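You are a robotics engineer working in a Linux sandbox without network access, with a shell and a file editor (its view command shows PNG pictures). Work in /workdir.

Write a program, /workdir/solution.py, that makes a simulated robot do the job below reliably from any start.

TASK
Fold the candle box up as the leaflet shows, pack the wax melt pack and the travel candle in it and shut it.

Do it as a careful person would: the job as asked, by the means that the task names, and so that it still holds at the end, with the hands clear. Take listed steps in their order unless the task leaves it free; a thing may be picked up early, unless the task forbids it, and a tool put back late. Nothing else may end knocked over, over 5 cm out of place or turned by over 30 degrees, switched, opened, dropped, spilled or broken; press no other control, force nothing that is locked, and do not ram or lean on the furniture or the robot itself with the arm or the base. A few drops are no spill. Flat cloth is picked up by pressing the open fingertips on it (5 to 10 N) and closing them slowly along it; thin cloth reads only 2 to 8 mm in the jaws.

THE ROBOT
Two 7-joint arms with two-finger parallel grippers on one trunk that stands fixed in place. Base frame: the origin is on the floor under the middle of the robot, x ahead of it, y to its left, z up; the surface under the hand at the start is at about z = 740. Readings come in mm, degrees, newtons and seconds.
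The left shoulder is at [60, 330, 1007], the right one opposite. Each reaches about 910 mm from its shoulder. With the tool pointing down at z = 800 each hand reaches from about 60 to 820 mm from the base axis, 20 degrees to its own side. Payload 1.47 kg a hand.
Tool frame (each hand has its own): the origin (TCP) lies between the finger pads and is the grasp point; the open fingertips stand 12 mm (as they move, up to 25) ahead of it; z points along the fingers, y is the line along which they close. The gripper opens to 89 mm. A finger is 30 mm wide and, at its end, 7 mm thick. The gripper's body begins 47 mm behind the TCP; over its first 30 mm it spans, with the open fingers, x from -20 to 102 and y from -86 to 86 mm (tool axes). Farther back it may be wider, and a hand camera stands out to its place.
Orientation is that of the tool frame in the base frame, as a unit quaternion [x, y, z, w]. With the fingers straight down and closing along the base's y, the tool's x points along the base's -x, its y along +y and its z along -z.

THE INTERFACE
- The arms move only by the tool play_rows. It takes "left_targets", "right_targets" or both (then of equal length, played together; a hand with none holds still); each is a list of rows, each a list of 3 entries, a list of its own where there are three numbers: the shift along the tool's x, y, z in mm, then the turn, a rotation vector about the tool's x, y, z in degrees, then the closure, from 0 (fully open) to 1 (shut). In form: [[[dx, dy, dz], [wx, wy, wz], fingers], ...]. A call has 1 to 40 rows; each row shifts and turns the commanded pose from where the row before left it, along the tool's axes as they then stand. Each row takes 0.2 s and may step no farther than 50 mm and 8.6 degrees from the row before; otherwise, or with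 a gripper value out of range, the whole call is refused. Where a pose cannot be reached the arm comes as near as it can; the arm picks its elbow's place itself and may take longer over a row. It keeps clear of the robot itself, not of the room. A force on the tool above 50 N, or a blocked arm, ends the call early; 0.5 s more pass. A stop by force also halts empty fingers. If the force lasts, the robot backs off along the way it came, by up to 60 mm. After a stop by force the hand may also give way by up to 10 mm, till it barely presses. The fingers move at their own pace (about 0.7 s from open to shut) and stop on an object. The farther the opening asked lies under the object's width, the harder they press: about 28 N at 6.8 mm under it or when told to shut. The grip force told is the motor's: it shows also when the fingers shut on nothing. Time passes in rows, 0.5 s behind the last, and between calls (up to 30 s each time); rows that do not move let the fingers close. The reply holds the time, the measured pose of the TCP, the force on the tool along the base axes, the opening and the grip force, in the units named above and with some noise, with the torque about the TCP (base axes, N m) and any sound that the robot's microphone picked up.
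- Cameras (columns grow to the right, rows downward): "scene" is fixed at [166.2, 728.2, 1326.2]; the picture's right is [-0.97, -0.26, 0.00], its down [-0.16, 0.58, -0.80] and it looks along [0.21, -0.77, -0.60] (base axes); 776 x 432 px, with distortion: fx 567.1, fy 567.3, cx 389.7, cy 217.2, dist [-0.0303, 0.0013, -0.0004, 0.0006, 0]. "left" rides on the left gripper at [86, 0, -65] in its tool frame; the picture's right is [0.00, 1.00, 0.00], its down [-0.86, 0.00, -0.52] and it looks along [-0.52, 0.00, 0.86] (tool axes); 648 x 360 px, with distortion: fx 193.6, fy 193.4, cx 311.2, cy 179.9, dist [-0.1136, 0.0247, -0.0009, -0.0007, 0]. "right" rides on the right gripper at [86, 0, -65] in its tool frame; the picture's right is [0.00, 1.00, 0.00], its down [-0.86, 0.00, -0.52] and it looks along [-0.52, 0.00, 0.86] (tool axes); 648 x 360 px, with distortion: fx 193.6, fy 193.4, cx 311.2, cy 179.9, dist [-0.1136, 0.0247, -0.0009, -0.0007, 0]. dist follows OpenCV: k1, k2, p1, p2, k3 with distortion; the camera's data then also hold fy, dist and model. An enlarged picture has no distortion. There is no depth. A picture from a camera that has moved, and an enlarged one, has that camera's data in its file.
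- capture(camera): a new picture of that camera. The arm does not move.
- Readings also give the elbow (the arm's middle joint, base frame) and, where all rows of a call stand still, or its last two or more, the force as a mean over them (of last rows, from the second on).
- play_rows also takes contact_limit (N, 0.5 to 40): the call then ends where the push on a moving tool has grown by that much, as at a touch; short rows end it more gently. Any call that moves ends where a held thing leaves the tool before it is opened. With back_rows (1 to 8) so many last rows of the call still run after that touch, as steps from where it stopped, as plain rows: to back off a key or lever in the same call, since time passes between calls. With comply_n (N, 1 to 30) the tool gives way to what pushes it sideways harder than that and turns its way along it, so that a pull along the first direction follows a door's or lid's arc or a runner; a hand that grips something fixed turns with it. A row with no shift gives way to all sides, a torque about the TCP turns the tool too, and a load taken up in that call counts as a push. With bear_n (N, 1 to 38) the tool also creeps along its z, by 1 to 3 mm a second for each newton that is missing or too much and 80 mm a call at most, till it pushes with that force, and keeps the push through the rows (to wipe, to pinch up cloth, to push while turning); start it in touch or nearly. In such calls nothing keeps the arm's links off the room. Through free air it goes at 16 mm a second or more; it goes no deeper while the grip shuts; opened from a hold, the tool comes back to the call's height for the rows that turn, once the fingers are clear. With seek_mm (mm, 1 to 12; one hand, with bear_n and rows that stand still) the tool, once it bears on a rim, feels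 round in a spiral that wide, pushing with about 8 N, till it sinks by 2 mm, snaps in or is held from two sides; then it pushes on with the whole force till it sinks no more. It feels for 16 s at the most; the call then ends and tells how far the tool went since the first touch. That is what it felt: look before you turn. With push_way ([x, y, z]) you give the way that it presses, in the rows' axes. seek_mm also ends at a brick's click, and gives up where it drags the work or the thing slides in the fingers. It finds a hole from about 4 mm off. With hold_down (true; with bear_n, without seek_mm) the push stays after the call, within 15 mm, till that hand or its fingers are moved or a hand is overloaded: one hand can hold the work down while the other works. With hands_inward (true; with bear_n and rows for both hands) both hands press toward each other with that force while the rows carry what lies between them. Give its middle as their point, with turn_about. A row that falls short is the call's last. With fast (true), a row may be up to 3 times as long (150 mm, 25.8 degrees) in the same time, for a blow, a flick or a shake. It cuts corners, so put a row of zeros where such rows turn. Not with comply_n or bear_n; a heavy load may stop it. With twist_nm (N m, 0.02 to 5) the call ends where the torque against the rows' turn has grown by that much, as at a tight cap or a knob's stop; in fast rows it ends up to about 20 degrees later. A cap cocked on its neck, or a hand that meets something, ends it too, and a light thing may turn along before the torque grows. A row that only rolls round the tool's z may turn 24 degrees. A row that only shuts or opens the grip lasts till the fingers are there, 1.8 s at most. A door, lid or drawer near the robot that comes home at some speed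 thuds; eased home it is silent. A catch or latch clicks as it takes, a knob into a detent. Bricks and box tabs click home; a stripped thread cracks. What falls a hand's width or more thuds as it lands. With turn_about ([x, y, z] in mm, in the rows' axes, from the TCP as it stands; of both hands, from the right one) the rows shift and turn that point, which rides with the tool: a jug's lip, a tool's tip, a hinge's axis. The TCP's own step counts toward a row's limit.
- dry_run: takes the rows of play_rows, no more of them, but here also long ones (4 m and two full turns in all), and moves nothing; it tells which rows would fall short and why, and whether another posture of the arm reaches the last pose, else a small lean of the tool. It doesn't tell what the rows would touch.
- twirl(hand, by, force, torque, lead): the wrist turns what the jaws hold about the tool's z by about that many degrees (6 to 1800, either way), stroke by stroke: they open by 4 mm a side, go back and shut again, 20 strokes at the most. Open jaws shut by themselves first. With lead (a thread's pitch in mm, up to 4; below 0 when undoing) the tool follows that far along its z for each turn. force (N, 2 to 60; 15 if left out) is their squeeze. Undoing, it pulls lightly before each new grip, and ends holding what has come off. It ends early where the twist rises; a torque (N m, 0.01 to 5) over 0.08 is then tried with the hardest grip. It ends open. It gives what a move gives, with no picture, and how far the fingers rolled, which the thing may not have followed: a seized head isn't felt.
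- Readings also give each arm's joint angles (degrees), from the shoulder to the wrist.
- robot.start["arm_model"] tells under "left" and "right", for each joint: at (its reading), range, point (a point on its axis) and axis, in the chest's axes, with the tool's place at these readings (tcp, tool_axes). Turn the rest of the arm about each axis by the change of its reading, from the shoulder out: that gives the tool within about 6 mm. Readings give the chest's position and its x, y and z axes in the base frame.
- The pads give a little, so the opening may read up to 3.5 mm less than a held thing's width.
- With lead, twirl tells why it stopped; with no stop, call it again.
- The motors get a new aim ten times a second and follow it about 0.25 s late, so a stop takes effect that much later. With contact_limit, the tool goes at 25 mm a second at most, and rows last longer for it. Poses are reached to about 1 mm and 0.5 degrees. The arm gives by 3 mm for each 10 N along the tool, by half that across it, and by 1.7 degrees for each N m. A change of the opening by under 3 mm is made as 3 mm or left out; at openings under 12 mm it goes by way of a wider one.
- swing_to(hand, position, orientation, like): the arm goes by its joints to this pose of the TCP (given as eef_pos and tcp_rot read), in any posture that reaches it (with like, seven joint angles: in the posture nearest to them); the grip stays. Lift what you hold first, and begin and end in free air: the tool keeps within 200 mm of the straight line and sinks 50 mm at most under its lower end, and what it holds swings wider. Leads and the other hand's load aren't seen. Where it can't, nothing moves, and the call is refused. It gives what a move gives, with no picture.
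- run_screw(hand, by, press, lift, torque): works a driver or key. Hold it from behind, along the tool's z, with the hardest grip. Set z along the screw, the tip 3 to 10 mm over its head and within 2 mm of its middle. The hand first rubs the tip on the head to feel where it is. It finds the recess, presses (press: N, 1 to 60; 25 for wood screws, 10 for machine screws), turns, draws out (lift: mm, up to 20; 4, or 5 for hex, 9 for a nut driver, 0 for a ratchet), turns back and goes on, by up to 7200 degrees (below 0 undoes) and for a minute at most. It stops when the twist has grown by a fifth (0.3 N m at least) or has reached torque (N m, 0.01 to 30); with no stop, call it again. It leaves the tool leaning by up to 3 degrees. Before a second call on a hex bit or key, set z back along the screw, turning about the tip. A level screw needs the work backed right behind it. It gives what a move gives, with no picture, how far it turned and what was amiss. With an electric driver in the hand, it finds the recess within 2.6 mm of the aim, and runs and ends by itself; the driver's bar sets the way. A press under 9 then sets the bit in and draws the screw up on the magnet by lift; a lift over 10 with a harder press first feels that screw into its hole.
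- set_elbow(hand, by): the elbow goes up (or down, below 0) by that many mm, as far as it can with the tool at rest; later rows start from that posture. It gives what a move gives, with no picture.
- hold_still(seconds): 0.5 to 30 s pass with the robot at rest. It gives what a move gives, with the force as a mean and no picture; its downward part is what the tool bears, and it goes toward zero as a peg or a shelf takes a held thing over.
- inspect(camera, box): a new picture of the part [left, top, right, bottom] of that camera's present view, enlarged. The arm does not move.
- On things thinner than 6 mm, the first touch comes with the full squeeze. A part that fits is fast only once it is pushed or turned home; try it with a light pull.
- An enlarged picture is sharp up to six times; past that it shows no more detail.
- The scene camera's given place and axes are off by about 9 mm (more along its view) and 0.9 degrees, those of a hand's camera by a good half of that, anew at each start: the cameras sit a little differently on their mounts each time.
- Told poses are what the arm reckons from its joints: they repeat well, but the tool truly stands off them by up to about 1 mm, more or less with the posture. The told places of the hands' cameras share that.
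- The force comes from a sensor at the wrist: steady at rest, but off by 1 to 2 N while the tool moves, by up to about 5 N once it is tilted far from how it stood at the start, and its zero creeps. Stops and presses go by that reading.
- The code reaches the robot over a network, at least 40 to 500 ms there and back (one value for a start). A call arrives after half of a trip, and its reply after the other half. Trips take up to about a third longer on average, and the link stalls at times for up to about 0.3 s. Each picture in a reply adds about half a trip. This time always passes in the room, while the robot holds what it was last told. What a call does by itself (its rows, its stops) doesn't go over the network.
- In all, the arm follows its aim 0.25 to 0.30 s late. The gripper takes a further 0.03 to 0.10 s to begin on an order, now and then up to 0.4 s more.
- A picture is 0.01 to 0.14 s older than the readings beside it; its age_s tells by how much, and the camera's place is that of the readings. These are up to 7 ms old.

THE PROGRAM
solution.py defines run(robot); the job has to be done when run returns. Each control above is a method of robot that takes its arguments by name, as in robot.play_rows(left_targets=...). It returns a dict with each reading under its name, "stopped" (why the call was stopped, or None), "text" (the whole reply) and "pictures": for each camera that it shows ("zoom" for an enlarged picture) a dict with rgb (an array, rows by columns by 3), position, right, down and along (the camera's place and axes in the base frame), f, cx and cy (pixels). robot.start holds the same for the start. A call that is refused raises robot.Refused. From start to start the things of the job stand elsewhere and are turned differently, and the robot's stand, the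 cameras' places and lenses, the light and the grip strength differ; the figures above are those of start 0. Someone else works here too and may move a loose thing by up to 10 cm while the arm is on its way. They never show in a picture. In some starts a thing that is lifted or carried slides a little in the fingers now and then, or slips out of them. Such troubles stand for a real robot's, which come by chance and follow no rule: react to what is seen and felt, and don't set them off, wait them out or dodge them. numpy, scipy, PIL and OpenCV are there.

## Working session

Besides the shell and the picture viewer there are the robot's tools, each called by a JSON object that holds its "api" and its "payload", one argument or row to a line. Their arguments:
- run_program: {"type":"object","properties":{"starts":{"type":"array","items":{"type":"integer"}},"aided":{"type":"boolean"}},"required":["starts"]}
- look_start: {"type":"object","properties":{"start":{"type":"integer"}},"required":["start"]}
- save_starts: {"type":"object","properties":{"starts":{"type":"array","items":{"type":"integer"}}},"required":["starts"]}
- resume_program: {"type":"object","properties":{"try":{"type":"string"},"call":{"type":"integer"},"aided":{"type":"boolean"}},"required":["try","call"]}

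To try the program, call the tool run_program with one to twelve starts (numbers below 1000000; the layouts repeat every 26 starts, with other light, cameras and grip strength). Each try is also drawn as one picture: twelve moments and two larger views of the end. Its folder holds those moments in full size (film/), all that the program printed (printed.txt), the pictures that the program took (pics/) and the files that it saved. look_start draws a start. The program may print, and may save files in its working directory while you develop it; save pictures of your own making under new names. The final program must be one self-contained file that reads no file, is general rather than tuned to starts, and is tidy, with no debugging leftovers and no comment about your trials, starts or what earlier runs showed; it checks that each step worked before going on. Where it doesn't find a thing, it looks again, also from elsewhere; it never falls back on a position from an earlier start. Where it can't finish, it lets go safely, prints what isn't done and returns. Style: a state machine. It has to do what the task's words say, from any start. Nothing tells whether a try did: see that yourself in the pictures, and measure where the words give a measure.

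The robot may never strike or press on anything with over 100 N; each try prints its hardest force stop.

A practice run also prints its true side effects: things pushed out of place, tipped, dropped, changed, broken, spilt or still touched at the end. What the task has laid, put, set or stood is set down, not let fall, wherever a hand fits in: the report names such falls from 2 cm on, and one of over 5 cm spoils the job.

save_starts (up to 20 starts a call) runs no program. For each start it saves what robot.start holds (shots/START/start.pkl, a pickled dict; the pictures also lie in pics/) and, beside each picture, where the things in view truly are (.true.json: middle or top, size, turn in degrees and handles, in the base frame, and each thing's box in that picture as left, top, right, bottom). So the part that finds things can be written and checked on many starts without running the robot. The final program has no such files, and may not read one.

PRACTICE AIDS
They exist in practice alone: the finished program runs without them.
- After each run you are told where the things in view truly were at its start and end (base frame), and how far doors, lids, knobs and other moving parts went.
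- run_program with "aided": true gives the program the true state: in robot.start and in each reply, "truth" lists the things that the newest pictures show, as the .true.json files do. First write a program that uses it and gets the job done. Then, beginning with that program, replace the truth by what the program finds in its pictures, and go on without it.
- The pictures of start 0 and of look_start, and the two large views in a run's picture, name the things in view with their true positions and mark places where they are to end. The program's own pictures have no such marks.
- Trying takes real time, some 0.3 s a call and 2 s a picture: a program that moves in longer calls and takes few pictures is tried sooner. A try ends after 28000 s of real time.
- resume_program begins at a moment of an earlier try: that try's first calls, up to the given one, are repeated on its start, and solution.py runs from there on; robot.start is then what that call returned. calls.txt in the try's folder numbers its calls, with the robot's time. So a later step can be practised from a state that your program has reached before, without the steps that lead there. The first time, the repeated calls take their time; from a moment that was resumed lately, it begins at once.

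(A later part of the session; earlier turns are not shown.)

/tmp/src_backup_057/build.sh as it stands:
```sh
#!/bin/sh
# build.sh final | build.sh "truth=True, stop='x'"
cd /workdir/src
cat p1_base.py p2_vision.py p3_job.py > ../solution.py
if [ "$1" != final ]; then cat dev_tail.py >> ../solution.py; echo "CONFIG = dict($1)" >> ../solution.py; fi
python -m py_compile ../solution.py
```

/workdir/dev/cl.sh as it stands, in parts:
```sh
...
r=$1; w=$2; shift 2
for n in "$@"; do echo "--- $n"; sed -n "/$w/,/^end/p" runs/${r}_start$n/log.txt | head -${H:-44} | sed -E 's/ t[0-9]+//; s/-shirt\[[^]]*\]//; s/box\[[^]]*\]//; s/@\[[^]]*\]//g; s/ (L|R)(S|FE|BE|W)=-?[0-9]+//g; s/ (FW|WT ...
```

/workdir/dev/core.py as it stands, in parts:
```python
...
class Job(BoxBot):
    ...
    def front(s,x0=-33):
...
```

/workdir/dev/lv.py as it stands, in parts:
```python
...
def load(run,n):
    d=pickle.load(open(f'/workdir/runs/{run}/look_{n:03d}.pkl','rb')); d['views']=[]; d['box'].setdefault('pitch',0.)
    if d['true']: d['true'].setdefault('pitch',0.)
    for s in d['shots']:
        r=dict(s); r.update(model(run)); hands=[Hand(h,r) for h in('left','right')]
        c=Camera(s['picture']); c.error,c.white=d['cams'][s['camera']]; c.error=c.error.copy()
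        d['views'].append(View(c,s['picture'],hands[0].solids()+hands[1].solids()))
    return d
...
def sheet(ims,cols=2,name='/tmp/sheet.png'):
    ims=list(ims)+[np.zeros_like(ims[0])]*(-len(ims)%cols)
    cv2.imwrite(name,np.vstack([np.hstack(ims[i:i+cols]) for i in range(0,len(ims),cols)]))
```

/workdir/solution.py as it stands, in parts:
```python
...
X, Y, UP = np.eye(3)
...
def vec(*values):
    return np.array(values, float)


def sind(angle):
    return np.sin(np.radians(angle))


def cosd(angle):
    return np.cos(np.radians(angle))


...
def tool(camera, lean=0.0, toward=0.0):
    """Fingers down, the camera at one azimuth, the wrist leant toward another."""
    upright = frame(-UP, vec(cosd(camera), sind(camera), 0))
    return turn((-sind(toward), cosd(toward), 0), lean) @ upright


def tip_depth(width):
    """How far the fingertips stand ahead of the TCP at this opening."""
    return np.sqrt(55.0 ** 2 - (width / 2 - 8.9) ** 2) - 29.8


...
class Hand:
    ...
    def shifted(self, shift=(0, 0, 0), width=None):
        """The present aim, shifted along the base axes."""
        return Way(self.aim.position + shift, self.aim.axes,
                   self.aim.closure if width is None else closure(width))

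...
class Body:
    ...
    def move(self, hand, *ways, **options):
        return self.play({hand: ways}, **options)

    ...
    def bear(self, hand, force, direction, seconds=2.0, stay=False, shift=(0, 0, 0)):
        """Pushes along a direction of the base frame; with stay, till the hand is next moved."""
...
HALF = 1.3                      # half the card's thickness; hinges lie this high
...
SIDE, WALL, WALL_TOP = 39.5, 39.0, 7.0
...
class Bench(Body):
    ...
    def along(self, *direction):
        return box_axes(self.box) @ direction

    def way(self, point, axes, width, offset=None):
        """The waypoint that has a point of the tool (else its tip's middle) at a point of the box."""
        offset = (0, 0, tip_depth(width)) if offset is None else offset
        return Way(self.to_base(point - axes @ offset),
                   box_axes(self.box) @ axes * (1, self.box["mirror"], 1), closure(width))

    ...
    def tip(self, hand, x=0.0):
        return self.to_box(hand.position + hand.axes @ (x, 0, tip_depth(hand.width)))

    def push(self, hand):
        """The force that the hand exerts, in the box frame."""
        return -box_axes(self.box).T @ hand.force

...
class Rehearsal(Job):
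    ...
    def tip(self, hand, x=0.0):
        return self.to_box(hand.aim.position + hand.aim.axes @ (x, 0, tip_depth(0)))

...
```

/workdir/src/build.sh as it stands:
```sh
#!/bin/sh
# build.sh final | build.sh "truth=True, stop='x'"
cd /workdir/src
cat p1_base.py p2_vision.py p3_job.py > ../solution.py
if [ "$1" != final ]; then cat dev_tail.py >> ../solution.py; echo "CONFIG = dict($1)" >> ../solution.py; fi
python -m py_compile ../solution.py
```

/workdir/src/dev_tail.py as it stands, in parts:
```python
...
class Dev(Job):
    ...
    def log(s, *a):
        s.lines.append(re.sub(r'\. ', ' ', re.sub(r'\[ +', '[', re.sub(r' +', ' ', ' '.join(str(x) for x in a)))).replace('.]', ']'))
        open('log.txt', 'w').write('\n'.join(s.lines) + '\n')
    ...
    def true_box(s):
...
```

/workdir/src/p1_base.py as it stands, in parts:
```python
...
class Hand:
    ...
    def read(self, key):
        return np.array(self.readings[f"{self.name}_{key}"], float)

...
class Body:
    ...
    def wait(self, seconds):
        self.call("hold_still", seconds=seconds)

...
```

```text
start 223: the program ran to its end; ended at 740 s after 415 calls; force stops 0; side effects: none; picture: runs/077_start223/film.png
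truly, at the start (base frame, mm): candle box middle [452.0, 97.0, 742.0], turned 164.0 degrees; wax melt pack middle [588.0, -181.0, 752.0], turned -165.0 degrees; candle box inside top [451.0, 95.0, 744.0], turned 164.0 degrees; travel candle middle [629.0, 148.0, 754.0], turned -57.0 degrees; yellow t-shirt middle [440.0, 336.0, 768.0], its own corners (two of the hem, then the upper outer ends) [[377.0, 354.0, 742.0], [406.0, 267.0, 742.0], [436.0, 240.0, 741.0], [396.0, 418.0, 741.0]], the middle of its top edge [540.0, 315.0, 742.0], 21% lying open; candle box right front ear middle [390.0, 203.0, 743.0], turned to -0.0 degrees (shut 90.0, open 0.0); candle box wall top middle [481.0, 199.0, 743.0], turned to 0.0 degrees (shut 90.0, open 0.0); candle box inner wall middle [488.0, 221.0, 743.0], turned to 0.0 degrees (shut 90.0, open 0.0); candle box front wall middle [475.0, 177.0, 743.0], turned to 0.0 degrees (shut 90.0, open 0.0); candle box right side middle [367.0, 121.0, 742.0], turned to -0.0 degrees (shut 90.0, open 0.0); candle box lid flap middle [387.0, -130.0, 742.0], turned to 0.0 degrees (shut 90.0, open 0.0); candle box lid middle [407.0, -59.0, 742.0], turned to 0.2 degrees (shut 90.0, open 0.0); candle box right lid wing middle [331.0, -40.0, 742.0], turned to -0.0 degrees (shut 90.0, open 0.0); candle box left front ear middle [560.0, 154.0, 743.0], turned to -0.0 degrees (shut 90.0, open 0.0); candle box left lid wing middle [482.0, -84.0, 742.0], turned to 0.0 degrees (shut 90.0, open 0.0); candle box right back ear middle [344.0, 41.0, 742.0], turned to 0.0 degrees (shut 90.0, open 0.0)
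truly, at the end (base frame, mm): candle box middle [488.0, 22.0, 741.0], turned -178.0 degrees; candle box inside top [488.0, 20.0, 743.0], turned -178.0 degrees; candle box wall top middle [486.0, 83.0, 781.0], turned to 85.6 degrees (shut 90.0, open 0.0); candle box lid flap middle [486.0, 74.0, 763.0], turned to 85.2 degrees (shut 90.0, open 0.0); candle box inner wall middle [486.0, 79.0, 762.0], turned to 93.3 degrees (shut 90.0, open 0.0); candle box front wall middle [486.0, 86.0, 761.0], turned to 89.2 degrees (shut 90.0, open 0.0); candle box lid middle [488.0, 15.0, 779.0], turned to 94.1 degrees (shut 90.0, open 0.0); candle box right side middle [419.0, 19.0, 761.0], turned to 89.2 degrees (shut 90.0, open 0.0); candle box left lid wing middle [554.0, 19.0, 765.0], turned to 86.9 degrees (shut 90.0, open 0.0); candle box left side middle [557.0, 24.0, 761.0], turned to 89.2 degrees (shut 90.0, open 0.0); candle box back wall middle [490.0, -43.0, 761.0], turned to 86.9 degrees (shut 90.0, open 0.0); candle box left back ear middle [537.0, -38.0, 761.0], turned to 89.4 degrees (shut 90.0, open 0.0); box leaflet middle [800.0, -36.0, 873.0], turned -90.0 degrees; yellow t-shirt middle [439.0, 324.0, 765.0], its own corners (two of the hem, then the upper outer ends) [[374.0, 350.0, 742.0], [436.0, 251.0, 742.0], [427.0, 227.0, 747.0], [395.0, 418.0, 741.0]], the middle of its top edge [541.0, 315.0, 742.0], 22% lying open; towel middle [469.0, -361.0, 759.0], its own corners [[376.0, -364.0, 741.0], [459.0, -405.0, 741.0], [593.0, -382.0, 741.0], [540.0, -356.0, 772.0]], 20% lying open; folded yellow t-shirt middle [720.0, 328.0, 771.0], turned -89.0 degrees
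truly, parts that move: candle box right front ear turns from 90 (shut) to 0 (open) degrees: -0 at the start, -0.4 to 142.3 on the way, 89.5 at the end; candle box wall top turns from 90 (shut) to 0 (open) degrees: 0 at the start, -0.1 to 87.3 on the way, 85.6 at the end; candle box inner wall turns from 90 (shut) to 0 (open) degrees: 0 at the start, 0 to 121.6 on the way, 93.3 at the end; candle box front wall turns from 90 (shut) to 0 (open) degrees: 0 at the start, -1.3 to 91.6 on the way, 89.2 at the end; candle box right side turns from 90 (shut) to 0 (open) degrees: -0 at the start, -0 to 120.7 on the way, 89.2 at the end; candle box lid flap turns from 90 (shut) to 0 (open) degrees: 0 at the start, 0 to 109.7 on the way, 85.2 at the end; candle box lid turns from 90 (shut) to 0 (open) degrees: 0.2 at the start, -1 to 94.1 on the way, 94.1 at the end; candle box right lid wing turns from 90 (shut) to 0 (open) degrees: -0 at the start, -0 to 99.3 on the way, 87 at the end
free_blank: the cloth did not come off the blank.
free_blank: the cloth did not come off the blank.
The box is folded, packed and shut.

start 224: the program ran to its end; ended at 664 s after 324 calls; force stops 0; side effects: none; picture: runs/077_start224/film.png
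truly, at the start (base frame, mm): candle box middle [500.0, 71.0, 741.0], turned 168.0 degrees; wax melt pack middle [688.0, -126.0, 752.0], turned 0.0 degrees; candle box inside top [500.0, 70.0, 743.0], turned 168.0 degrees; travel candle middle [683.0, 164.0, 754.0], turned -92.0 degrees; towel middle [519.0, -311.0, 759.0], its own corners [[426.0, -314.0, 741.0], [509.0, -355.0, 741.0], [643.0, -332.0, 741.0], [590.0, -306.0, 772.0]], 20% lying open; candle box left lid wing middle [542.0, -106.0, 741.0], turned to 0.0 degrees (shut 90.0, open 0.0); candle box right front ear middle [431.0, 173.0, 741.0], turned to -0.0 degrees (shut 90.0, open 0.0); candle box lid flap middle [450.0, -159.0, 741.0], turned to 0.0 degrees (shut 90.0, open 0.0); candle box inner wall middle [527.0, 198.0, 741.0], turned to 0.0 degrees (shut 90.0, open 0.0); candle box wall top middle [523.0, 176.0, 741.0], turned to 0.0 degrees (shut 90.0, open 0.0); yellow t-shirt middle [490.0, 386.0, 768.0], its own corners (two of the hem, then the upper outer ends) [[427.0, 404.0, 742.0], [456.0, 317.0, 742.0], [486.0, 290.0, 741.0], [446.0, 468.0, 741.0]], the middle of its top edge [590.0, 365.0, 742.0], 20% lying open; candle box front wall middle [518.0, 153.0, 741.0], turned to -0.0 degrees (shut 90.0, open 0.0); candle box lid middle [466.0, -87.0, 741.0], turned to -0.0 degrees (shut 90.0, open 0.0); candle box right side middle [413.0, 90.0, 741.0], turned to 0.0 degrees (shut 90.0, open 0.0); candle box left back ear middle [569.0, -28.0, 741.0], turned to 0.0 degrees (shut 90.0, open 0.0); candle box left front ear middle [604.0, 136.0, 741.0], turned to -0.0 degrees (shut 90.0, open 0.0)
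truly, at the end (base frame, mm): candle box middle [483.0, 58.0, 741.0], turned -179.0 degrees; candle box inside top [483.0, 56.0, 743.0], turned -179.0 degrees; candle box wall top middle [482.0, 119.0, 781.0], turned to 85.2 degrees (shut 90.0, open 0.0); candle box lid flap middle [482.0, 111.0, 765.0], turned to 85.7 degrees (shut 90.0, open 0.0); candle box inner wall middle [482.0, 115.0, 762.0], turned to 93.8 degrees (shut 90.0, open 0.0); candle box front wall middle [482.0, 122.0, 761.0], turned to 89.2 degrees (shut 90.0, open 0.0); candle box lid middle [483.0, 51.0, 780.0], turned to 93.6 degrees (shut 90.0, open 0.0); candle box right side middle [414.0, 57.0, 761.0], turned to 89.0 degrees (shut 90.0, open 0.0); candle box left lid wing middle [548.0, 54.0, 766.0], turned to 86.9 degrees (shut 90.0, open 0.0); candle box left side middle [552.0, 59.0, 761.0], turned to 89.0 degrees (shut 90.0, open 0.0); candle box back wall middle [484.0, -7.0, 761.0], turned to 86.8 degrees (shut 90.0, open 0.0); candle box left back ear middle [531.0, -2.0, 761.0], turned to 89.3 degrees (shut 90.0, open 0.0); yellow t-shirt middle [490.0, 386.0, 768.0], its own corners (two of the hem, then the upper outer ends) [[427.0, 404.0, 742.0], [456.0, 317.0, 742.0], [486.0, 290.0, 741.0], [446.0, 468.0, 741.0]], the middle of its top edge [590.0, 365.0, 742.0], 20% lying open; towel middle [519.0, -311.0, 759.0], its own corners [[426.0, -314.0, 741.0], [509.0, -355.0, 741.0], [643.0, -332.0, 741.0], [590.0, -306.0, 772.0]], 20% lying open; box leaflet middle [844.0, 25.0, 873.0], turned -88.0 degrees; folded yellow t-shirt middle [770.0, 378.0, 771.0], turned -89.0 degrees
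truly, parts that move: candle box left lid wing turns from 90 (shut) to 0 (open) degrees: 0 at the start, -0.4 to 94.8 on the way, 86.9 at the end; candle box right front ear turns from 90 (shut) to 0 (open) degrees: -0 at the start, -0 to 143 on the way, 89.5 at the end; candle box lid flap turns from 90 (shut) to 0 (open) degrees: 0 at the start, -0.8 to 110.3 on the way, 85.7 at the end; candle box inner wall turns from 90 (shut) to 0 (open) degrees: 0 at the start, 0 to 121.8 on the way, 93.8 at the end; candle box wall top turns from 90 (shut) to 0 (open) degrees: 0 at the start, -0.1 to 86.9 on the way, 85.2 at the end; candle box front wall turns from 90 (shut) to 0 (open) degrees: -0 at the start, -0.6 to 91.7 on the way, 89.2 at the end; candle box lid turns from 90 (shut) to 0 (open) degrees: -0 at the start, -4.3 to 93.6 on the way, 93.6 at the end; candle box right side turns from 90 (shut) to 0 (open) degrees: 0 at the start, 0 to 121.9 on the way, 89 at the end
The box is folded, packed and shut.
```

```bash
cd /workdir; cp solution.py dev/final077.py
ls runs/077_start221 runs/077_start221/film | head -40; wc -l runs/077_start221/calls.txt; sed -n '100,200p' runs/077_start221/calls.txt | cut -c1-140 | grep -v capture | head -70
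```

```text
runs/077_start221:
calls.txt
film
film.png
pics
printed.txt
solution.py

runs/077_start221/film:
00_0s.png
01_23s.png
02_50s.png
03_91s.png
04_119s.png
05_149s.png
06_187s.png
07_239s.png
08_302s.png
09_419s.png
10_517s.png
11_615s.png
323 runs/077_start221/calls.txt
100 199.9 s play_rows
101 202.6 s play_rows
104 205.2 s play_rows
105 206.7 s play_rows
106 211.3 s play_rows
107 217.0 s hold_still
108 220.5 s play_rows
109 224.6 s play_rows
110 225.5 s play_rows
111 230.0 s play_rows
112 235.7 s hold_still
113 239.3 s play_rows
114 240.8 s play_rows
115 244.3 s play_rows
116 245.7 s play_rows
119 248.2 s play_rows
120 249.9 s play_rows
121 252.7 s play_rows
124 255.2 s play_rows
125 256.6 s play_rows
126 261.1 s play_rows
127 266.8 s hold_still
128 270.3 s play_rows
129 274.4 s play_rows
130 275.9 s play_rows
131 280.4 s play_rows
132 286.1 s hold_still
133 290.4 s play_rows
134 292.0 s play_rows
135 296.0 s play_rows
136 298.4 s swing_to
137 299.9 s play_rows
138 302.0 s play_rows
139 304.9 s swing_to
140 306.1 s play_rows
143 308.8 s play_rows
144 309.7 s play_rows
147 312.0 s play_rows
148 313.2 s play_rows
149 315.1 s play_rows
150 317.6 s play_rows
151 318.5 s play_rows
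152 322.8 s play_rows
153 328.4 s play_rows
154 332.3 s play_rows
155 335.4 s play_rows
156 337.2 s play_rows
157 340.0 s play_rows
158 341.7 s play_rows
159 344.4 s play_rows
160 346.8 s play_rows
161 348.7 s play_rows
162 350.4 s play_rows
163 353.0 s play_rows
164 354.8 s play_rows
165 357.7 s swing_to
166 359.1 s play_rows
169 361.4 s play_rows
170 363.2 s play_rows
171 366.0 s play_rows
172 368.7 s play_rows
173 371.5 s play_rows
174 373.2 s play_rows
175 375.1 s play_rows
176 376.6 s play_rows
177 379.7 s play_rows
178 381.2 s swing_to
179 383.7 s play_rows
180 385.9 s play_rows
181 388.1 s play_rows
```

View /workdir/runs/077_start221/film.png

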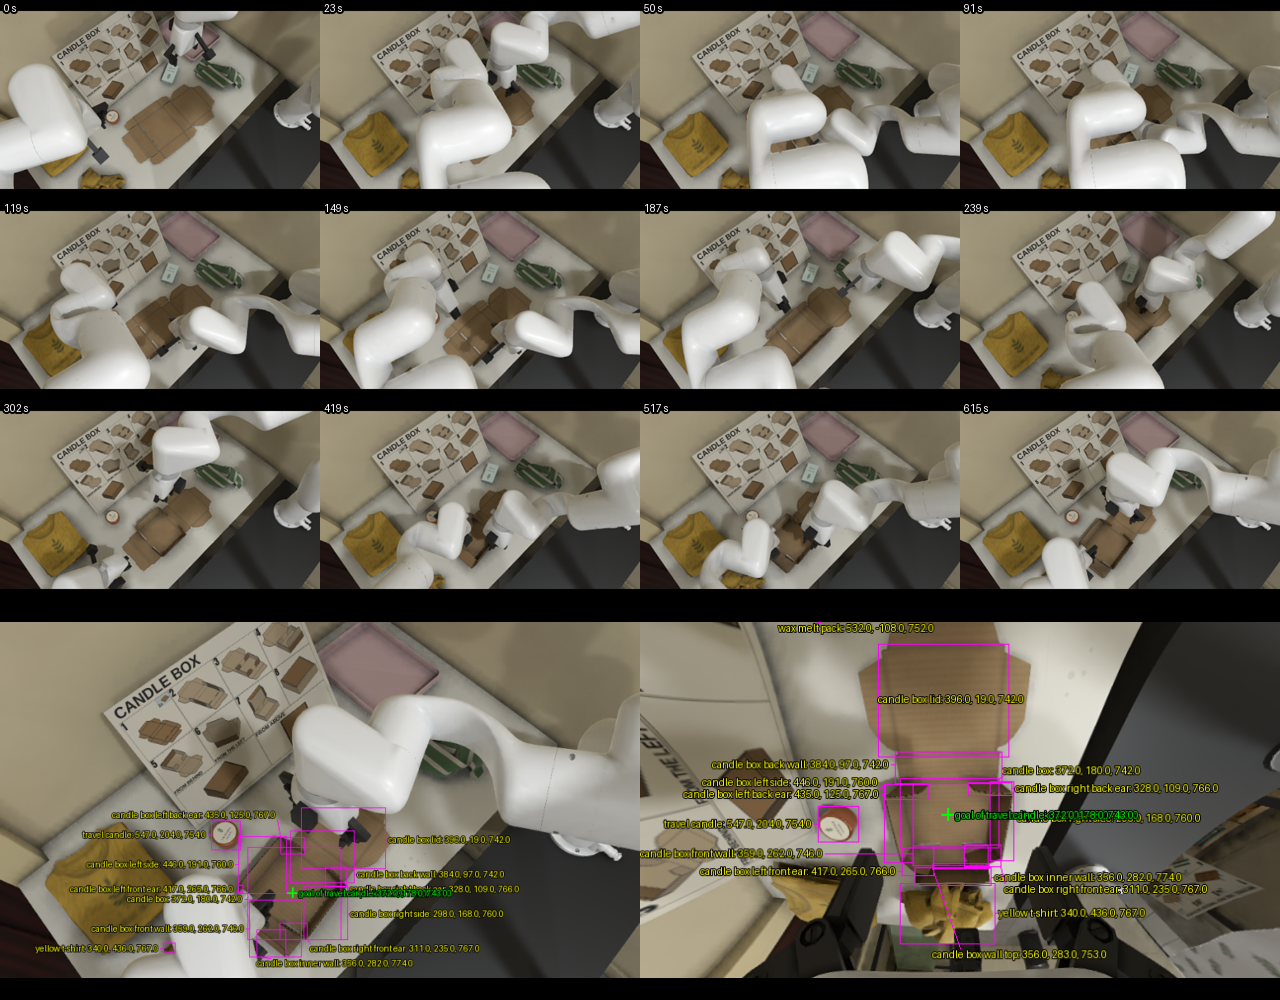

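```bash
cd /workdir/runs/077_start221; ls pics | grep png | tr '\n' ' ' | cut -c1-1500; python - <<'E'
import cv2,glob,numpy as np
fs=sorted(glob.glob('pics/*.png'))
print(len(fs))
E
```

```text
000_left.png 000_right.png 000_scene.png 005_left.png 006_right.png 010_left.png 011_right.png 018_left.png 019_right.png 024_left.png 025_right.png 039_left.png 040_right.png 049_left.png 050_right.png 055_left.png 056_right.png 065_left.png 067_right.png 076_left.png 077_right.png 082_left.png 083_right.png 088_left.png 089_right.png 100_left.png 101_right.png 106_left.png 107_right.png 116_left.png 117_right.png 123_left.png 124_right.png 129_left.png 130_right.png 147_left.png 148_right.png 153_left.png 154_right.png 175_left.png 176_right.png 179_left.png 180_right.png 204_left.png 205_right.png 220_left.png 221_right.png 227_left.png 228_right.png 231_left.png 232_right.png 250_left.png 251_right.png 253_left.png 254_right.png 256_left.png 257_right.png 266_left.png 267_right.png 271_left.png 272_right.png 275_left.png 276_right.png 279_left.png 280_right.png 282_left.png 283_right.png 301_left.png 302_right.png 304_left.png 305_right.png 307_left.png 308_right.png 316_left.png 317_right.png 323_left.png 324_right.png 327_left.png 328_right.png 331_left.png 332_right.png 334_left.png 335_right.png 352_left.png 353_right.png 355_left.png 356_right.png 358_left.png 359_right.png 369_left.png 370_right.png 
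91
```

```bash
cd /workdir/runs/077_start221; python - <<'E'
import cv2,numpy as np
fs='123_left 124_right 147_left 148_right 153_left 154_right 175_left 176_right 179_left 180_right 204_left 205_right'.split()
t=[]
for f in fs:
    im=cv2.imread(f'pics/{f}.png')[20:340,90:560]; im=np.clip(im*(220/np.percentile(im,95)),0,255).astype(np.uint8); cv2.putText(im,f,(5,14),0,.5,(0,0,255),1); t.append(im)
cv2.imwrite('/tmp/sheet.png',np.vstack([np.hstack(t[i:i+4]) for i in range(0,12,4)]))
E
```

```text
(no output)
```

View /tmp/sheet.png

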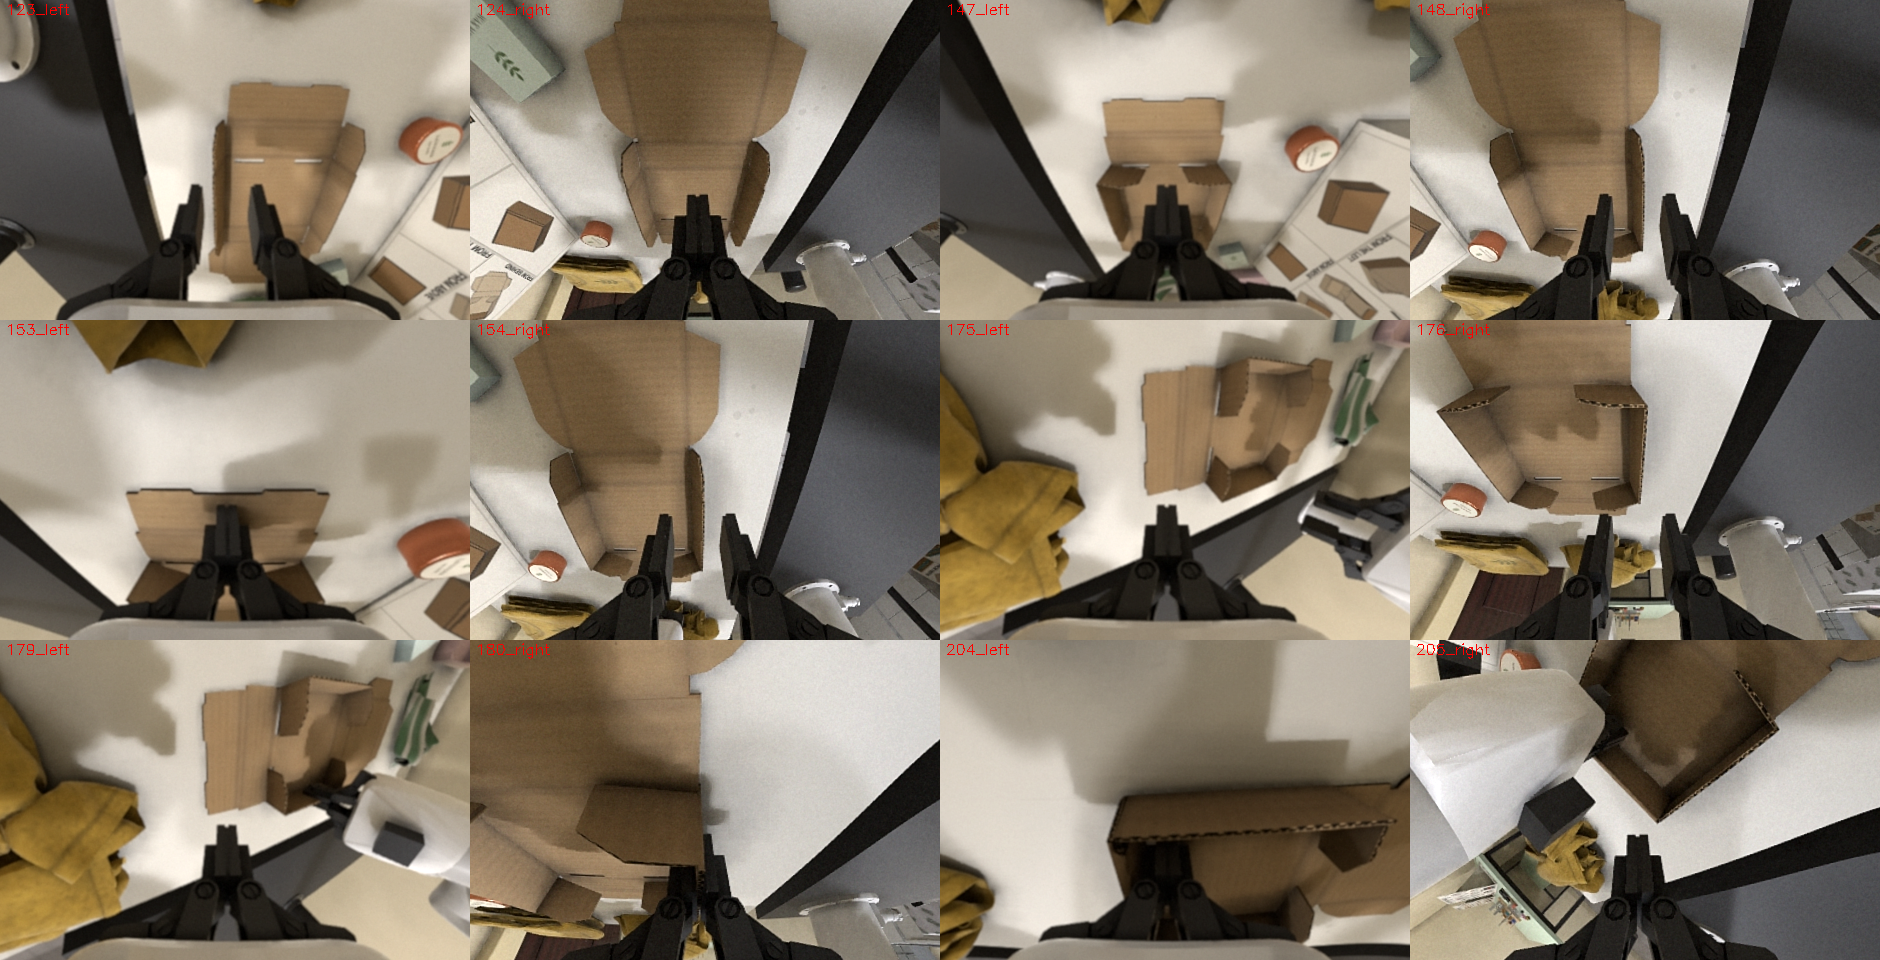

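```bash
cd /workdir/runs/077_start221; python - <<'E'
import cv2,numpy as np
fs='204_left 205_right 220_left 221_right 227_left 228_right 250_left 251_right'.split()
t=[]
for f in fs:
    im=cv2.imread(f'pics/{f}.png')[20:340,90:560]; im=np.clip(im*(230/np.percentile(im,85)),0,255).astype(np.uint8); cv2.putText(im,f,(5,14),0,.5,(0,0,255),1); t.append(im)
cv2.imwrite('/tmp/sheet.png',np.vstack([np.hstack(t[i:i+4]) for i in range(0,8,4)]))
E
sed -n '158,190p' calls.txt | tr '\n' ';'; cat printed.txt
```

```text
158 341.7 s play_rows;159 344.4 s play_rows;160 346.8 s play_rows;161 348.7 s play_rows;162 350.4 s play_rows;163 353.0 s play_rows;164 354.8 s play_rows;165 357.7 s swing_to;166 359.1 s play_rows;167 359.2 s capture;168 359.5 s capture;169 361.4 s play_rows;170 363.2 s play_rows;171 366.0 s play_rows;172 368.7 s play_rows;173 371.5 s play_rows;174 373.2 s play_rows;175 375.1 s play_rows;176 376.6 s play_rows;177 379.7 s play_rows;178 381.2 s swing_to;179 383.7 s play_rows;180 385.9 s play_rows;181 388.1 s play_rows;182 388.5 s capture;183 388.7 s capture;184 394.0 s play_rows;185 395.8 s swing_to;186 397.2 s play_rows;187 399.6 s play_rows;188 399.8 s capture;189 400.0 s capture;190 402.3 s play_rows;fold_front_wall: the box was not to be made out.
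fold_front_wall: the box was not to be made out.
fold_front_wall: the box was not to be made out.
Not done: fold front wall and the steps after it.
```

View /tmp/sheet.png

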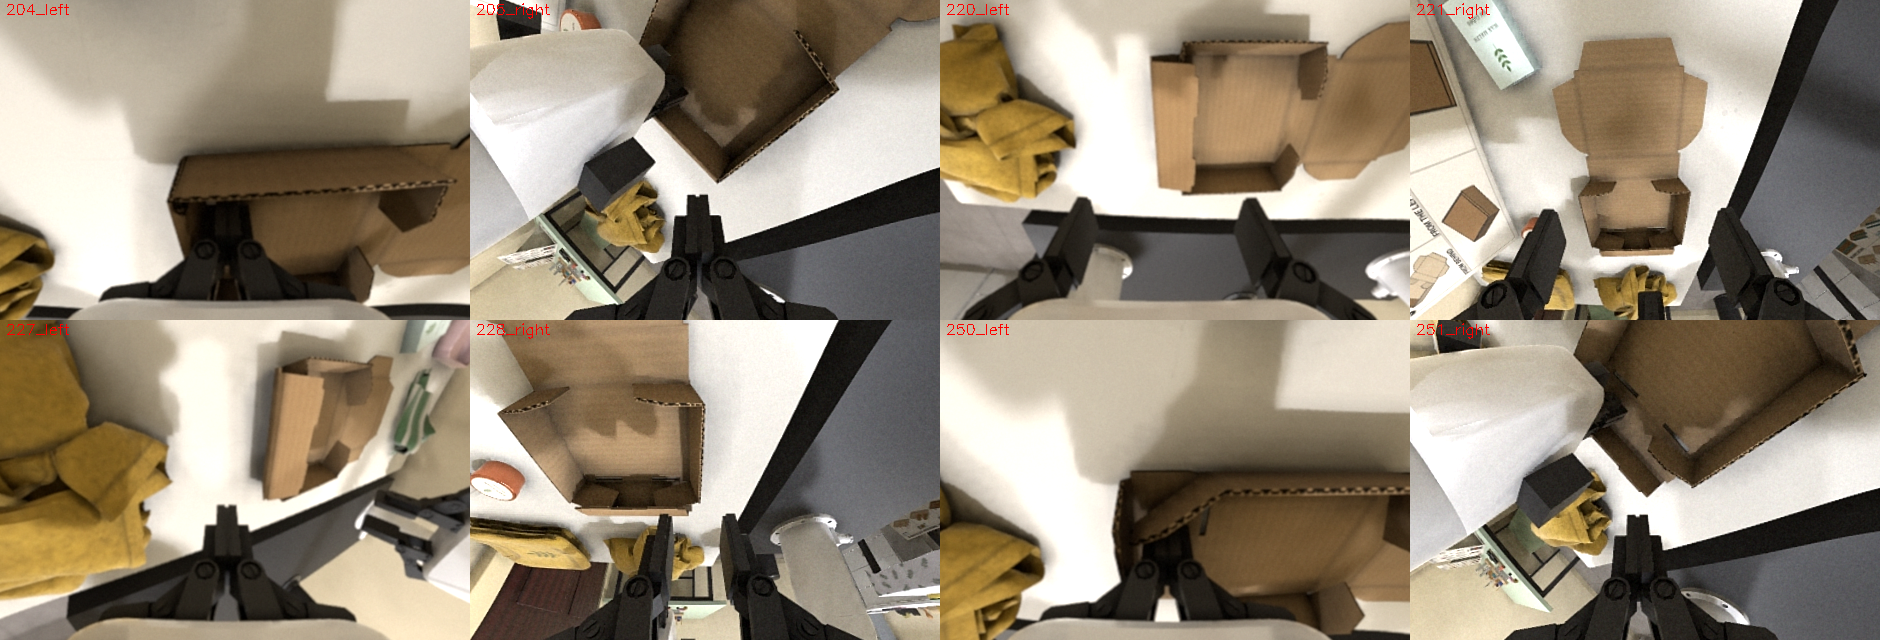

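```bash
cd /workdir; for n in 166 176 196 199; do echo "-- $n"; sed -n '/== fold_front_wall/,/== check_front/p' runs/075_start$n/log.txt | tail -n 19 | sed -E 's/ (L|R)(S|FE|BE|W)=-?[0-9]+//g' | cut -c1-200 | head -17; done | head -40; grep -n "def bear" -A14 src/p1_base.py
```

```text
-- 166
#156 t324 L1428 Fbear F[-3.1 -8.6 -7.6]@[-32 -57 3] K[2.3 8.3 -5.1]@[68 3 8] w4.0 box[0 -12 0 4 0] 
#157 t327 L1428 Fbear F[-11.3 -1.7 -34.4]@[-32 -57 3] K[3.4 8.7 -2.7]@[68 3 8] w4.0 IW=119 WT=59 box[0 -12 0 4 0] 
#158 t329 L1428 Fbear F[5.6 -7 -31 ]@[-32 -57 3] K[3.1 9 -2.4]@[68 3 8] w4.0 box[0 -12 0 4 0] 
#159 t331 L1428 Fbear F[-3.5 -2.1 -30.9]@[-32 -57 3] K[2.5 7.7 -4.6]@[68 3 8] w4.0 box[0 -12 0 4 0] 
#160 t333 L1428 Fbear F[2.6 -5.2 -32.5]@[-32 -57 3] K[2.6 8.4 -3.8]@[68 4 8] w4.0 box[0 -12 0 4 0] 
#161 t334 L1428 Fbear F[-2.5 -2.8 -32.2]@[-32 -57 3] K[2.8 7.6 -3.6]@[68 4 8] w4.0 box[0 -12 0 4 0] 
#162 t337 L1429 K F[-2.4 -2 -33.4]@[-32 -57 3] box[0 -12 0 3 0] 
#163 t340 L1433 K F[-2.8 -2.1 -33.6]@[-32 -44 3] box[0 1 0 3 0] 
#164 t341 L1433 Kswing F[-1.7 -2.7 -31.9]@[-32 -44 3] K[-0.5 1.1 0.9]@[65 147 188] box[0 1 0 3 0] 
#165 t343 L1433 K F[-1.9 -3 -31.8]@[-32 -44 3] rq[-53 -21 119 134 22 9 100] box[0 1 0 3 0] 
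 loc21 0.93 [0.4 0.6 0.7] 
#168 t345 L1435 K F[-2.3 -2.1 -32.7]@[-35 -43 3] rq[-78 -28 145 128 32 2 89] 
#169 t347 L1437 Kbear F[-2.3 -1.8 -32.7]@[-35 -43 3] K[-1.9 -1.6 -7.8]@[50 -65 46] rq[-80 -29 147 128 33 0 88] IW=118 WT=61 
#170 t349 L1437 Kbear F[-2.1 -1.8 -32.2]@[-35 -43 3] K[-5.5 -5.7 -19.4]@[49 -65 44] rq[-81 -29 148 128 33 -1 88] IW=107 WT=72 
#171 t352 L1437 Kbear F[-1.7 -1.4 -32 ]@[-35 -44 3] K[-8.1 -8.5 -30.3]@[49 -66 43] rq[-81 -30 149 128 34 -2 87] IW=95 FW=89 WT=85 heard: click, click
#172 t354 L1440 K F[-2.1 -2 -32.3]@[-35 -44 3] rq[-73 -26 139 128 31 5 89] 
#173 t356 L1441 F box[3 -1 0 0 0] 
-- 176
#153 t344 L1426 F F[-1.5 -8.3 -14.1]@[-36 -39 15] K[1.6 2.6 -7.2]@[68 6 7] w3.0 IW=111 WT=42 box[-2 -5 0 -1 0] 
#154 t347 L1427 Fbear F[-0.9 -9.4 -3.1]@[-33 -53 9] K[1.1 6.6 -4.9]@[68 4 7] w3.4 IW=122 WT=57 FW=91 box[-1 -10 1 -2 0] 
#155 t349 L1428 Fbear F[-1.4 -8.8 -5.4]@[-34 -53 6] K[2.1 7.9 -3.3]@[68 4 7] w3.4 WT=58 box[-1 -10 1 -2 0] 
#156 t352 L1428 Fbear F[-10.4 -0.6 -33.7]@[-34 -53 2] K[1.5 6.1 -4.9]@[68 4 7] w3.4 IW=119 WT=60 box[-1 -10 0 -2 0] 
#157 t354 L1428 Fbear F[2 -5.3 -34.1]@[-34 -53 2] K[1.8 7.2 -4.8]@[68 4 7] w3.4 box[-1 -10 0 -2 0] 
#158 t356 L1428 Fbear F[-0.6 -5 -31 ]@[-34 -53 2] K[1.6 6.5 -4 ]@[68 4 7] w3.4 box[-1 -10 1 -2 0] 
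#159 t358 L1429 K F[-0.3 -4.5 -32.4]@[-34 -53 2] box[-1 -10 0 -2 0] 
#160 t361 L1433 K F[-0 -4.3 -31.1]@[-34 -44 2] IW=117 box[-1 -1 0 -2 0] 
#161 t363 L1433 Kswing F[-0.3 -4.6 -30.8]@[-34 -44 2] WT=61 box[-1 -1 0 -2 0] 
#162 t365 L1433 K F[-0.9 -4.1 -31.9]@[-34 -44 2] lq[-23 -15 86 150 32 4 85] box[-1 -1 0 -2 0] 
 loc21 0.88 [1 0.8 -0.2] 
#165 t368 L1435 K F[-0.9 -4.1 -32.2]@[-36 -43 2] lq[-85 -16 149 144 33 -7 82] 
#166 t369 L1437 Kbear F[-0.4 -4.1 -31.3]@[-36 -43 2] K[-1.5 -1.8 -7.2]@[50 -64 46] lq[-88 -17 153 144 33 -8 82] 
#167 t372 L1437 Kbear F[-0.1 -3.6 -31.3]@[-36 -43 2] K[-5.9 -5.3 -19.4]@[50 -64 45] lq[-91 -17 155 144 32 -10 82] IW=112 WT=66 
#168 t375 L1437 Kbear F[0.4 -3.2 -31.1]@[-36 -43 2] K[-9.1 -9.4 -30 ]@[50 -64 43] lq[-93 -18 158 144 32 -11 82] IW=96 FW=89 WT=83 heard: click, click
#169 t376 L1440 K F[-0.4 -3.4 -31.8]@[-36 -43 2] lq[-65 -15 128 144 32 -1 83] 
#170 t378 L1441 F F[0.6 2.1 -5.3]@[-30 -40 2] box[4 2 0 0 0] 
-- 196
#152 t323 L1428 Fbear F[-2 -9.4 -5.4]@[-33 -55 4] K[2.4 8 -5.1]@[67 3 8] w3.6 box[-2 -11 1 3 0] 
#153 t326 L1428 Fbear F[-9.2 -3.4 -32.1]@[-33 -55 2] K[2.6 8.4 -4.9]@[67 3 8] w3.6 IW=119 WT=60 box[-2 -11 0 3 0] 
#154 t328 L1428 Fbear F[2.1 -4 -33 ]@[-33 -55 2] K[2.8 9.4 -3.8]@[67 3 7] w3.6 box[-2 -11 0 3 0] 
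400:    def bear(self, hand, force, direction, seconds=2.0, stay=False, shift=(0, 0, 0)):
401-        """Pushes along a direction of the base frame; with stay, till the hand is next moved."""
402-        if force > 15 and -hand.force @ direction < 4:
403-            self.bear(hand, 8, direction, 1.0, stay)
404-        way = hand.aim.axes.T @ unit(direction)
405-        keep = {"hold_down": True} if stay else {}
406-        return self.move(hand, *[hand.shifted(shift)] * round(seconds / 0.2), step=3, bear_n=force,
407-                         push_way=way.tolist(), **keep)
408-
409-    def rise(self, height, *hands):
410-        """Lifts hands straight up into free air, where aim and pose agree again."""
411-        self.play({hand: [hand.shifted(UP * max(0, TABLE + height - hand.aim.position[2]))] * 2
412-                   for hand in hands})
413-        for hand in hands:
414-            if (np.linalg.norm(hand.position - hand.aim.position) > 1.5
```

```bash
cd /workdir; sed -n '/^class Hand/,/^class Body/p' src/p1_base.py | head -70; cat > dev/exp_at.py <<'E'

def begin(robot, **box):
    """A job in the middle of an unaided try, its box from the truth."""
    d = pickle.load(open(sorted(__import__('glob').glob('/workdir/runs/075_start196/state_*.pkl'))[5], 'rb')); robot.start.update(d['model'])
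    s = Dev(robot); s.box.update(mirror=1, x=0., y=0., yaw=180.); s.script = []; s.state = 'x'
    s.edge, s.cloths, s.region, s.right.chain.side_room = d['edge'], d['cloths'], d['region'], 420
    s.shots = []; s.fresh = {}
    for c in ('left', 'right', 'scene'):
        r = robot.capture(camera=c); s.fresh.update({t['name']: t for t in r['truth']})
    s.truth.update(s.fresh); s.box = s.true_box(); s.log({k: round(float(v), 1) for k, v in s.box.items()})
    return s
def fine(s, tag=''):
    s.fresh = {}
    for c in ('left', 'right'):
        r = s.robot.capture(camera=c); s.fresh.update({t['name']: t for t in r['truth']})
    s.truth.update(s.fresh); b = s.true_box(); keep = s.box; s.box = b
    s.log('  *', tag, {k: round(float(b[k]), 1) for k in ('front', 'top', 'inner', 'near', 'far', 'near front ear', 'far front ear')}, 'F', s.tip(s.front).round(1), 'K', s.tip(s.rear).round(1), 'tilt', s.truth['candle box']['tilt']); s.box = keep
E
cat > /tmp/x.py <<'E'
def run(robot):
    s = begin(robot); s.wait(0.5); fine(s)
    print(open('log.txt').read())
E
sh src/build.sh "truth=False"; cat dev/exp_at.py /tmp/x.py >> solution.py
```

```text
class Hand:
    """One hand: its readings and its last waypoint (aim)."""

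    def __init__(self, name, readings):
        self.name, self.readings = name, readings
        self.chain = Chain(readings, name)
        self.aim = Way(self.position, self.axes, closure(self.width))

    def read(self, key):
        return np.array(self.readings[f"{self.name}_{key}"], float)

    position = property(lambda self: self.read("eef_pos"))
    axes = property(lambda self: Rotation.from_quat(self.read("tcp_rot")).as_matrix())
    force = property(lambda self: self.read("contact_force"))
    width = property(lambda self: float(self.read("grip_width")))
    joints = property(lambda self: self.read("joint angles"))

    def aim_where_it_is(self):
        self.aim = Way(self.position, self.axes, self.aim.closure)

    def shifted(self, shift=(0, 0, 0), width=None):
        """The present aim, shifted along the base axes."""
        return Way(self.aim.position + shift, self.aim.axes,
                   self.aim.closure if width is None else closure(width))

    def aloft(self, way, other=(0, 0), room=0):
        """A waypoint near this one with room for a swing, also from the other hand's position."""
        x, y, z = way.position + 60 * UP
        if np.hypot(x - other[0], y - other[1]) < room:
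            y = other[1] + room * self.chain.outward
        return Way(vec(min(x, 560), y, max(z, TABLE + 210)), way.axes, self.aim.closure)

    def courses(self, ways, other=None):
        """The courses for following waypoints; with the other hand's position, also those with a swing."""
        chain = self.chain

        def rows(joints, start, end, count):
            return chain.follow(joints, [start, *divide(start, end, count)])

        def onward(joints):
            path, strain = chain.follow(joints, [*ways, self.aloft(ways[-1])])
            return strain, np.array([chain.limbs(*chain.forward(at)) for at in path[:-1]])

        def course(swing, transit, cost, strain, limbs):
            return Course(swing, cost + strain, np.array([*map(chain.balls, transit[1:])]), limbs)
        direct, cost = rows(self.joints, self.aim, ways[0], 9)
        found = [course(None, direct, cost / 2, *onward(direct[-1]))]
        if other is None:
            return found
        for room in (200, 120, 0):
            start = self.aloft(self.aim, other, room)
            rising, at_first = rows(self.joints, self.aim, start, 3)
            if at_first < 20:
                break
        for posture in chain.postures(ways[0]):
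            rest = onward(posture)
            for end in (self.aloft(ways[0], other, 200), start._replace(axes=ways[0].axes)):
                backward, at_last = rows(posture, ways[0], end, 4)
                if chain.ends_a_swing(backward[-1]):
                    swinging = np.linspace(rising[-1], backward[-1], 10)
                    effort = 5 + np.abs(backward[-1] - rising[-1]).sum() / 300 + chain.swing_strain(swinging)
                    found.append(course(Swing(start, end, backward[-1]), [*rising, *swinging, *backward[::-1]],
                                        at_first + at_last / 2 + effort, *rest))
        return found

    def solids(self):
        """Convex hulls of the gripper's body and the forearm, which may hide things."""
        position, axes = self.position, self.axes
        links = [*self.chain.forward(self.joints)[2][3:6], position - 230 * axes[:, 2]]
        block = cuboid((-48,) * 3, (48,) * 3)
```

{"api": "resume_program", "payload": {
  "try": "077_start221",
  "call": 173,
  "aided": true
}}

```text
start 221: the program ran to its end; ended at 374 s after 6 calls; force stops 0; side effects: candle box is still touched; candle box roll is still touched; candle box inner is still touched; picture: runs/078_start221/film.png
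truly, at the start (base frame, mm): candle box middle [384.0, 93.0, 741.0], turned 174.0 degrees; wax melt pack middle [532.0, -108.0, 752.0], turned 26.0 degrees; candle box inside top [384.0, 91.0, 743.0], turned 174.0 degrees; travel candle middle [547.0, 204.0, 754.0], turned -73.0 degrees; candle box left lid wing middle [445.0, -79.0, 741.0], turned to 0.0 degrees (shut 90.0, open 0.0); candle box left back ear middle [463.0, 1.0, 741.0], turned to 0.0 degrees (shut 90.0, open 0.0); candle box lid middle [367.0, -68.0, 741.0], turned to -0.0 degrees (shut 90.0, open 0.0); candle box lid flap middle [360.0, -142.0, 741.0], turned to 0.0 degrees (shut 90.0, open 0.0); candle box back wall middle [375.0, 10.0, 741.0], turned to -0.0 degrees (shut 90.0, open 0.0); candle box left side middle [472.0, 84.0, 741.0], turned to -0.0 degrees (shut 90.0, open 0.0); candle box right lid wing middle [289.0, -63.0, 741.0], turned to 0.0 degrees (shut 90.0, open 0.0); box leaflet middle [698.0, 30.0, 873.0], turned -90.0 degrees; towel middle [369.0, -261.0, 759.0], its own corners [[276.0, -264.0, 741.0], [359.0, -305.0, 741.0], [493.0, -282.0, 741.0], [440.0, -256.0, 772.0]], 20% lying open; candle box right back ear middle [288.0, 20.0, 741.0], turned to 0.0 degrees (shut 90.0, open 0.0); yellow t-shirt middle [340.0, 436.0, 768.0], its own corners (two of the hem, then the upper outer ends) [[277.0, 454.0, 742.0], [306.0, 367.0, 742.0], [336.0, 340.0, 741.0], [296.0, 518.0, 741.0]], the middle of its top edge [440.0, 415.0, 742.0], 20% lying open; candle box inner wall middle [398.0, 221.0, 741.0], turned to 0.0 degrees (shut 90.0, open 0.0)
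truly, at the end (base frame, mm): candle box middle [371.0, 121.0, 742.0], turned -177.0 degrees; wax melt pack middle [532.0, -108.0, 752.0], turned 26.0 degrees; candle box inside top [371.0, 119.0, 743.0], turned -177.0 degrees; travel candle middle [547.0, 204.0, 754.0], turned -73.0 degrees; candle box left front ear middle [414.0, 183.0, 762.0], turned to 89.5 degrees (shut 90.0, open 0.0); candle box inner wall middle [368.0, 177.0, 763.0], turned to 106.2 degrees (shut 90.0, open 0.0); candle box front wall middle [368.0, 185.0, 761.0], turned to 89.5 degrees (shut 90.0, open 0.0); candle box wall top middle [368.0, 182.0, 782.0], turned to 70.6 degrees (shut 90.0, open 0.0); candle box right front ear middle [323.0, 179.0, 762.0], turned to 89.5 degrees (shut 90.0, open 0.0); candle box left side middle [441.0, 124.0, 761.0], turned to 87.8 degrees (shut 90.0, open 0.0); candle box right side middle [301.0, 117.0, 761.0], turned to 88.4 degrees (shut 90.0, open 0.0); candle box left back ear middle [421.0, 59.0, 762.0], turned to 81.4 degrees (shut 90.0, open 0.0); candle box right back ear middle [326.0, 55.0, 761.0], turned to 82.0 degrees (shut 90.0, open 0.0); candle box back wall middle [375.0, 37.0, 742.0], turned to -0.0 degrees (shut 90.0, open 0.0); candle box lid middle [378.0, -42.0, 742.0], turned to 0.0 degrees (shut 90.0, open 0.0); candle box left lid wing middle [457.0, -41.0, 742.0], turned to 1.4 degrees (shut 90.0, open 0.0)
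truly, parts that move: candle box left lid wing turns from 90 (shut) to 0 (open) degrees: 0 at the start, 0 to 1.5 on the way, 1.4 at the end; candle box left back ear turns from 90 (shut) to 0 (open) degrees: 0 at the start, -0.9 to 141.4 on the way, 81.4 at the end; candle box lid turns from 90 (shut) to 0 (open) degrees: -0 at the start, -0 to 10.4 on the way, 0 at the end; candle box lid flap turns from 90 (shut) to 0 (open) degrees: 0 at the start, 0 to 0 on the way, 0 at the end; candle box back wall turns from 90 (shut) to 0 (open) degrees: -0 at the start, -0.3 to 9.6 on the way, -0 at the end; candle box left side turns from 90 (shut) to 0 (open) degrees: -0 at the start, -0 to 126.8 on the way, 87.8 at the end; candle box right lid wing turns from 90 (shut) to 0 (open) degrees: 0 at the start, 0 to 2.7 on the way, 1.4 at the end; candle box right back ear turns from 90 (shut) to 0 (open) degrees: 0 at the start, 0 to 143.3 on the way, 82 at the end
{'front': 89.5, 'top': 70.6, 'inner': 106.3, 'back': -0.0, 'lid': 0.0, 'flap': 0.0, 'near': 88.5, 'near front ear': 89.5, 'near back ear': 82.0, 'near wing': 0.0, 'far': 87.8, 'far front ear': 89.5, 'far back ear': 81.4, 'far wing': 1.4, 'rise': 0.0, 'pitch': 0.0, 'mirror': 1.0, 'x': 371.0, 'y': 120.1, 'yaw': -177.2}
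#1 t374 wait F[0.5 -1.6 -32.4]@[-35 -41 2] K[-9.4 -13.7 -37.6]@[49 -63 44] LFE=90 IW=106 FW=90 WT=71 RFE=90 LS=88 RS=88 LBE=81 RBE=82 
 * {'front': 89.5, 'top': 70.6, 'inner': 106.2, 'near': 88.4, 'far': 87.8, 'near front ear': 89.5, 'far front ear': 89.5} F [-34.5 -40.7 2.3] K [49.1 -61.8 44 ] tilt 0
```

```bash
cd /workdir; cat > /tmp/x.py <<'E'
def run(robot):
    s = begin(robot); front, rear = s.front, s.rear; x = -33
    def finger(x, y, z, lean, side, back=0.0): return s.way((x, y, z), tool(180, lean, -90), 0, (0, side, tip_depth(0) - back))
    def heading(angle): return vec(-cosd(angle), sind(angle))
    def rolling(angle, radius, *tp): return finger(x, *(vec(-63, 40.3) + WALL_TOP * heading(min(angle, 140)) + radius * heading(angle) + HALF * heading(angle - 90)), *tp)
    front.aim = rolling(282, 26, 0, -13, 8.5); rear.aim = rear.aim._replace(closure=1.0)
    s.wait(.5); fine(s)
    s.move(front, *[finger(x, -50, 4.5, 0, 0)] * 3, step=3); fine(s)
    s.bear(front, 13, s.along(0, -1, 0)); fine(s)
    s.bear(front, 32, -UP, stay=True); fine(s)
    for _ in range(4):
        excess = s.push(front)[:2] - (0, -4)
        if np.linalg.norm(excess) < 1.5: break
        s.bear(front, 32, -UP, 1.0, stay=True, shift=s.along(*-excess / 1.2, 0)); fine(s)
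    s.move(rear, *[rear.shifted(width=26)] * 3, rear.shifted(75 * UP, 26)); fine(s)
    print(re.sub(r"'", '', open('log.txt').read()))
E
sh src/build.sh "truth=False"; cat dev/exp_at.py /tmp/x.py >> solution.py
```

```text
(no output)
```

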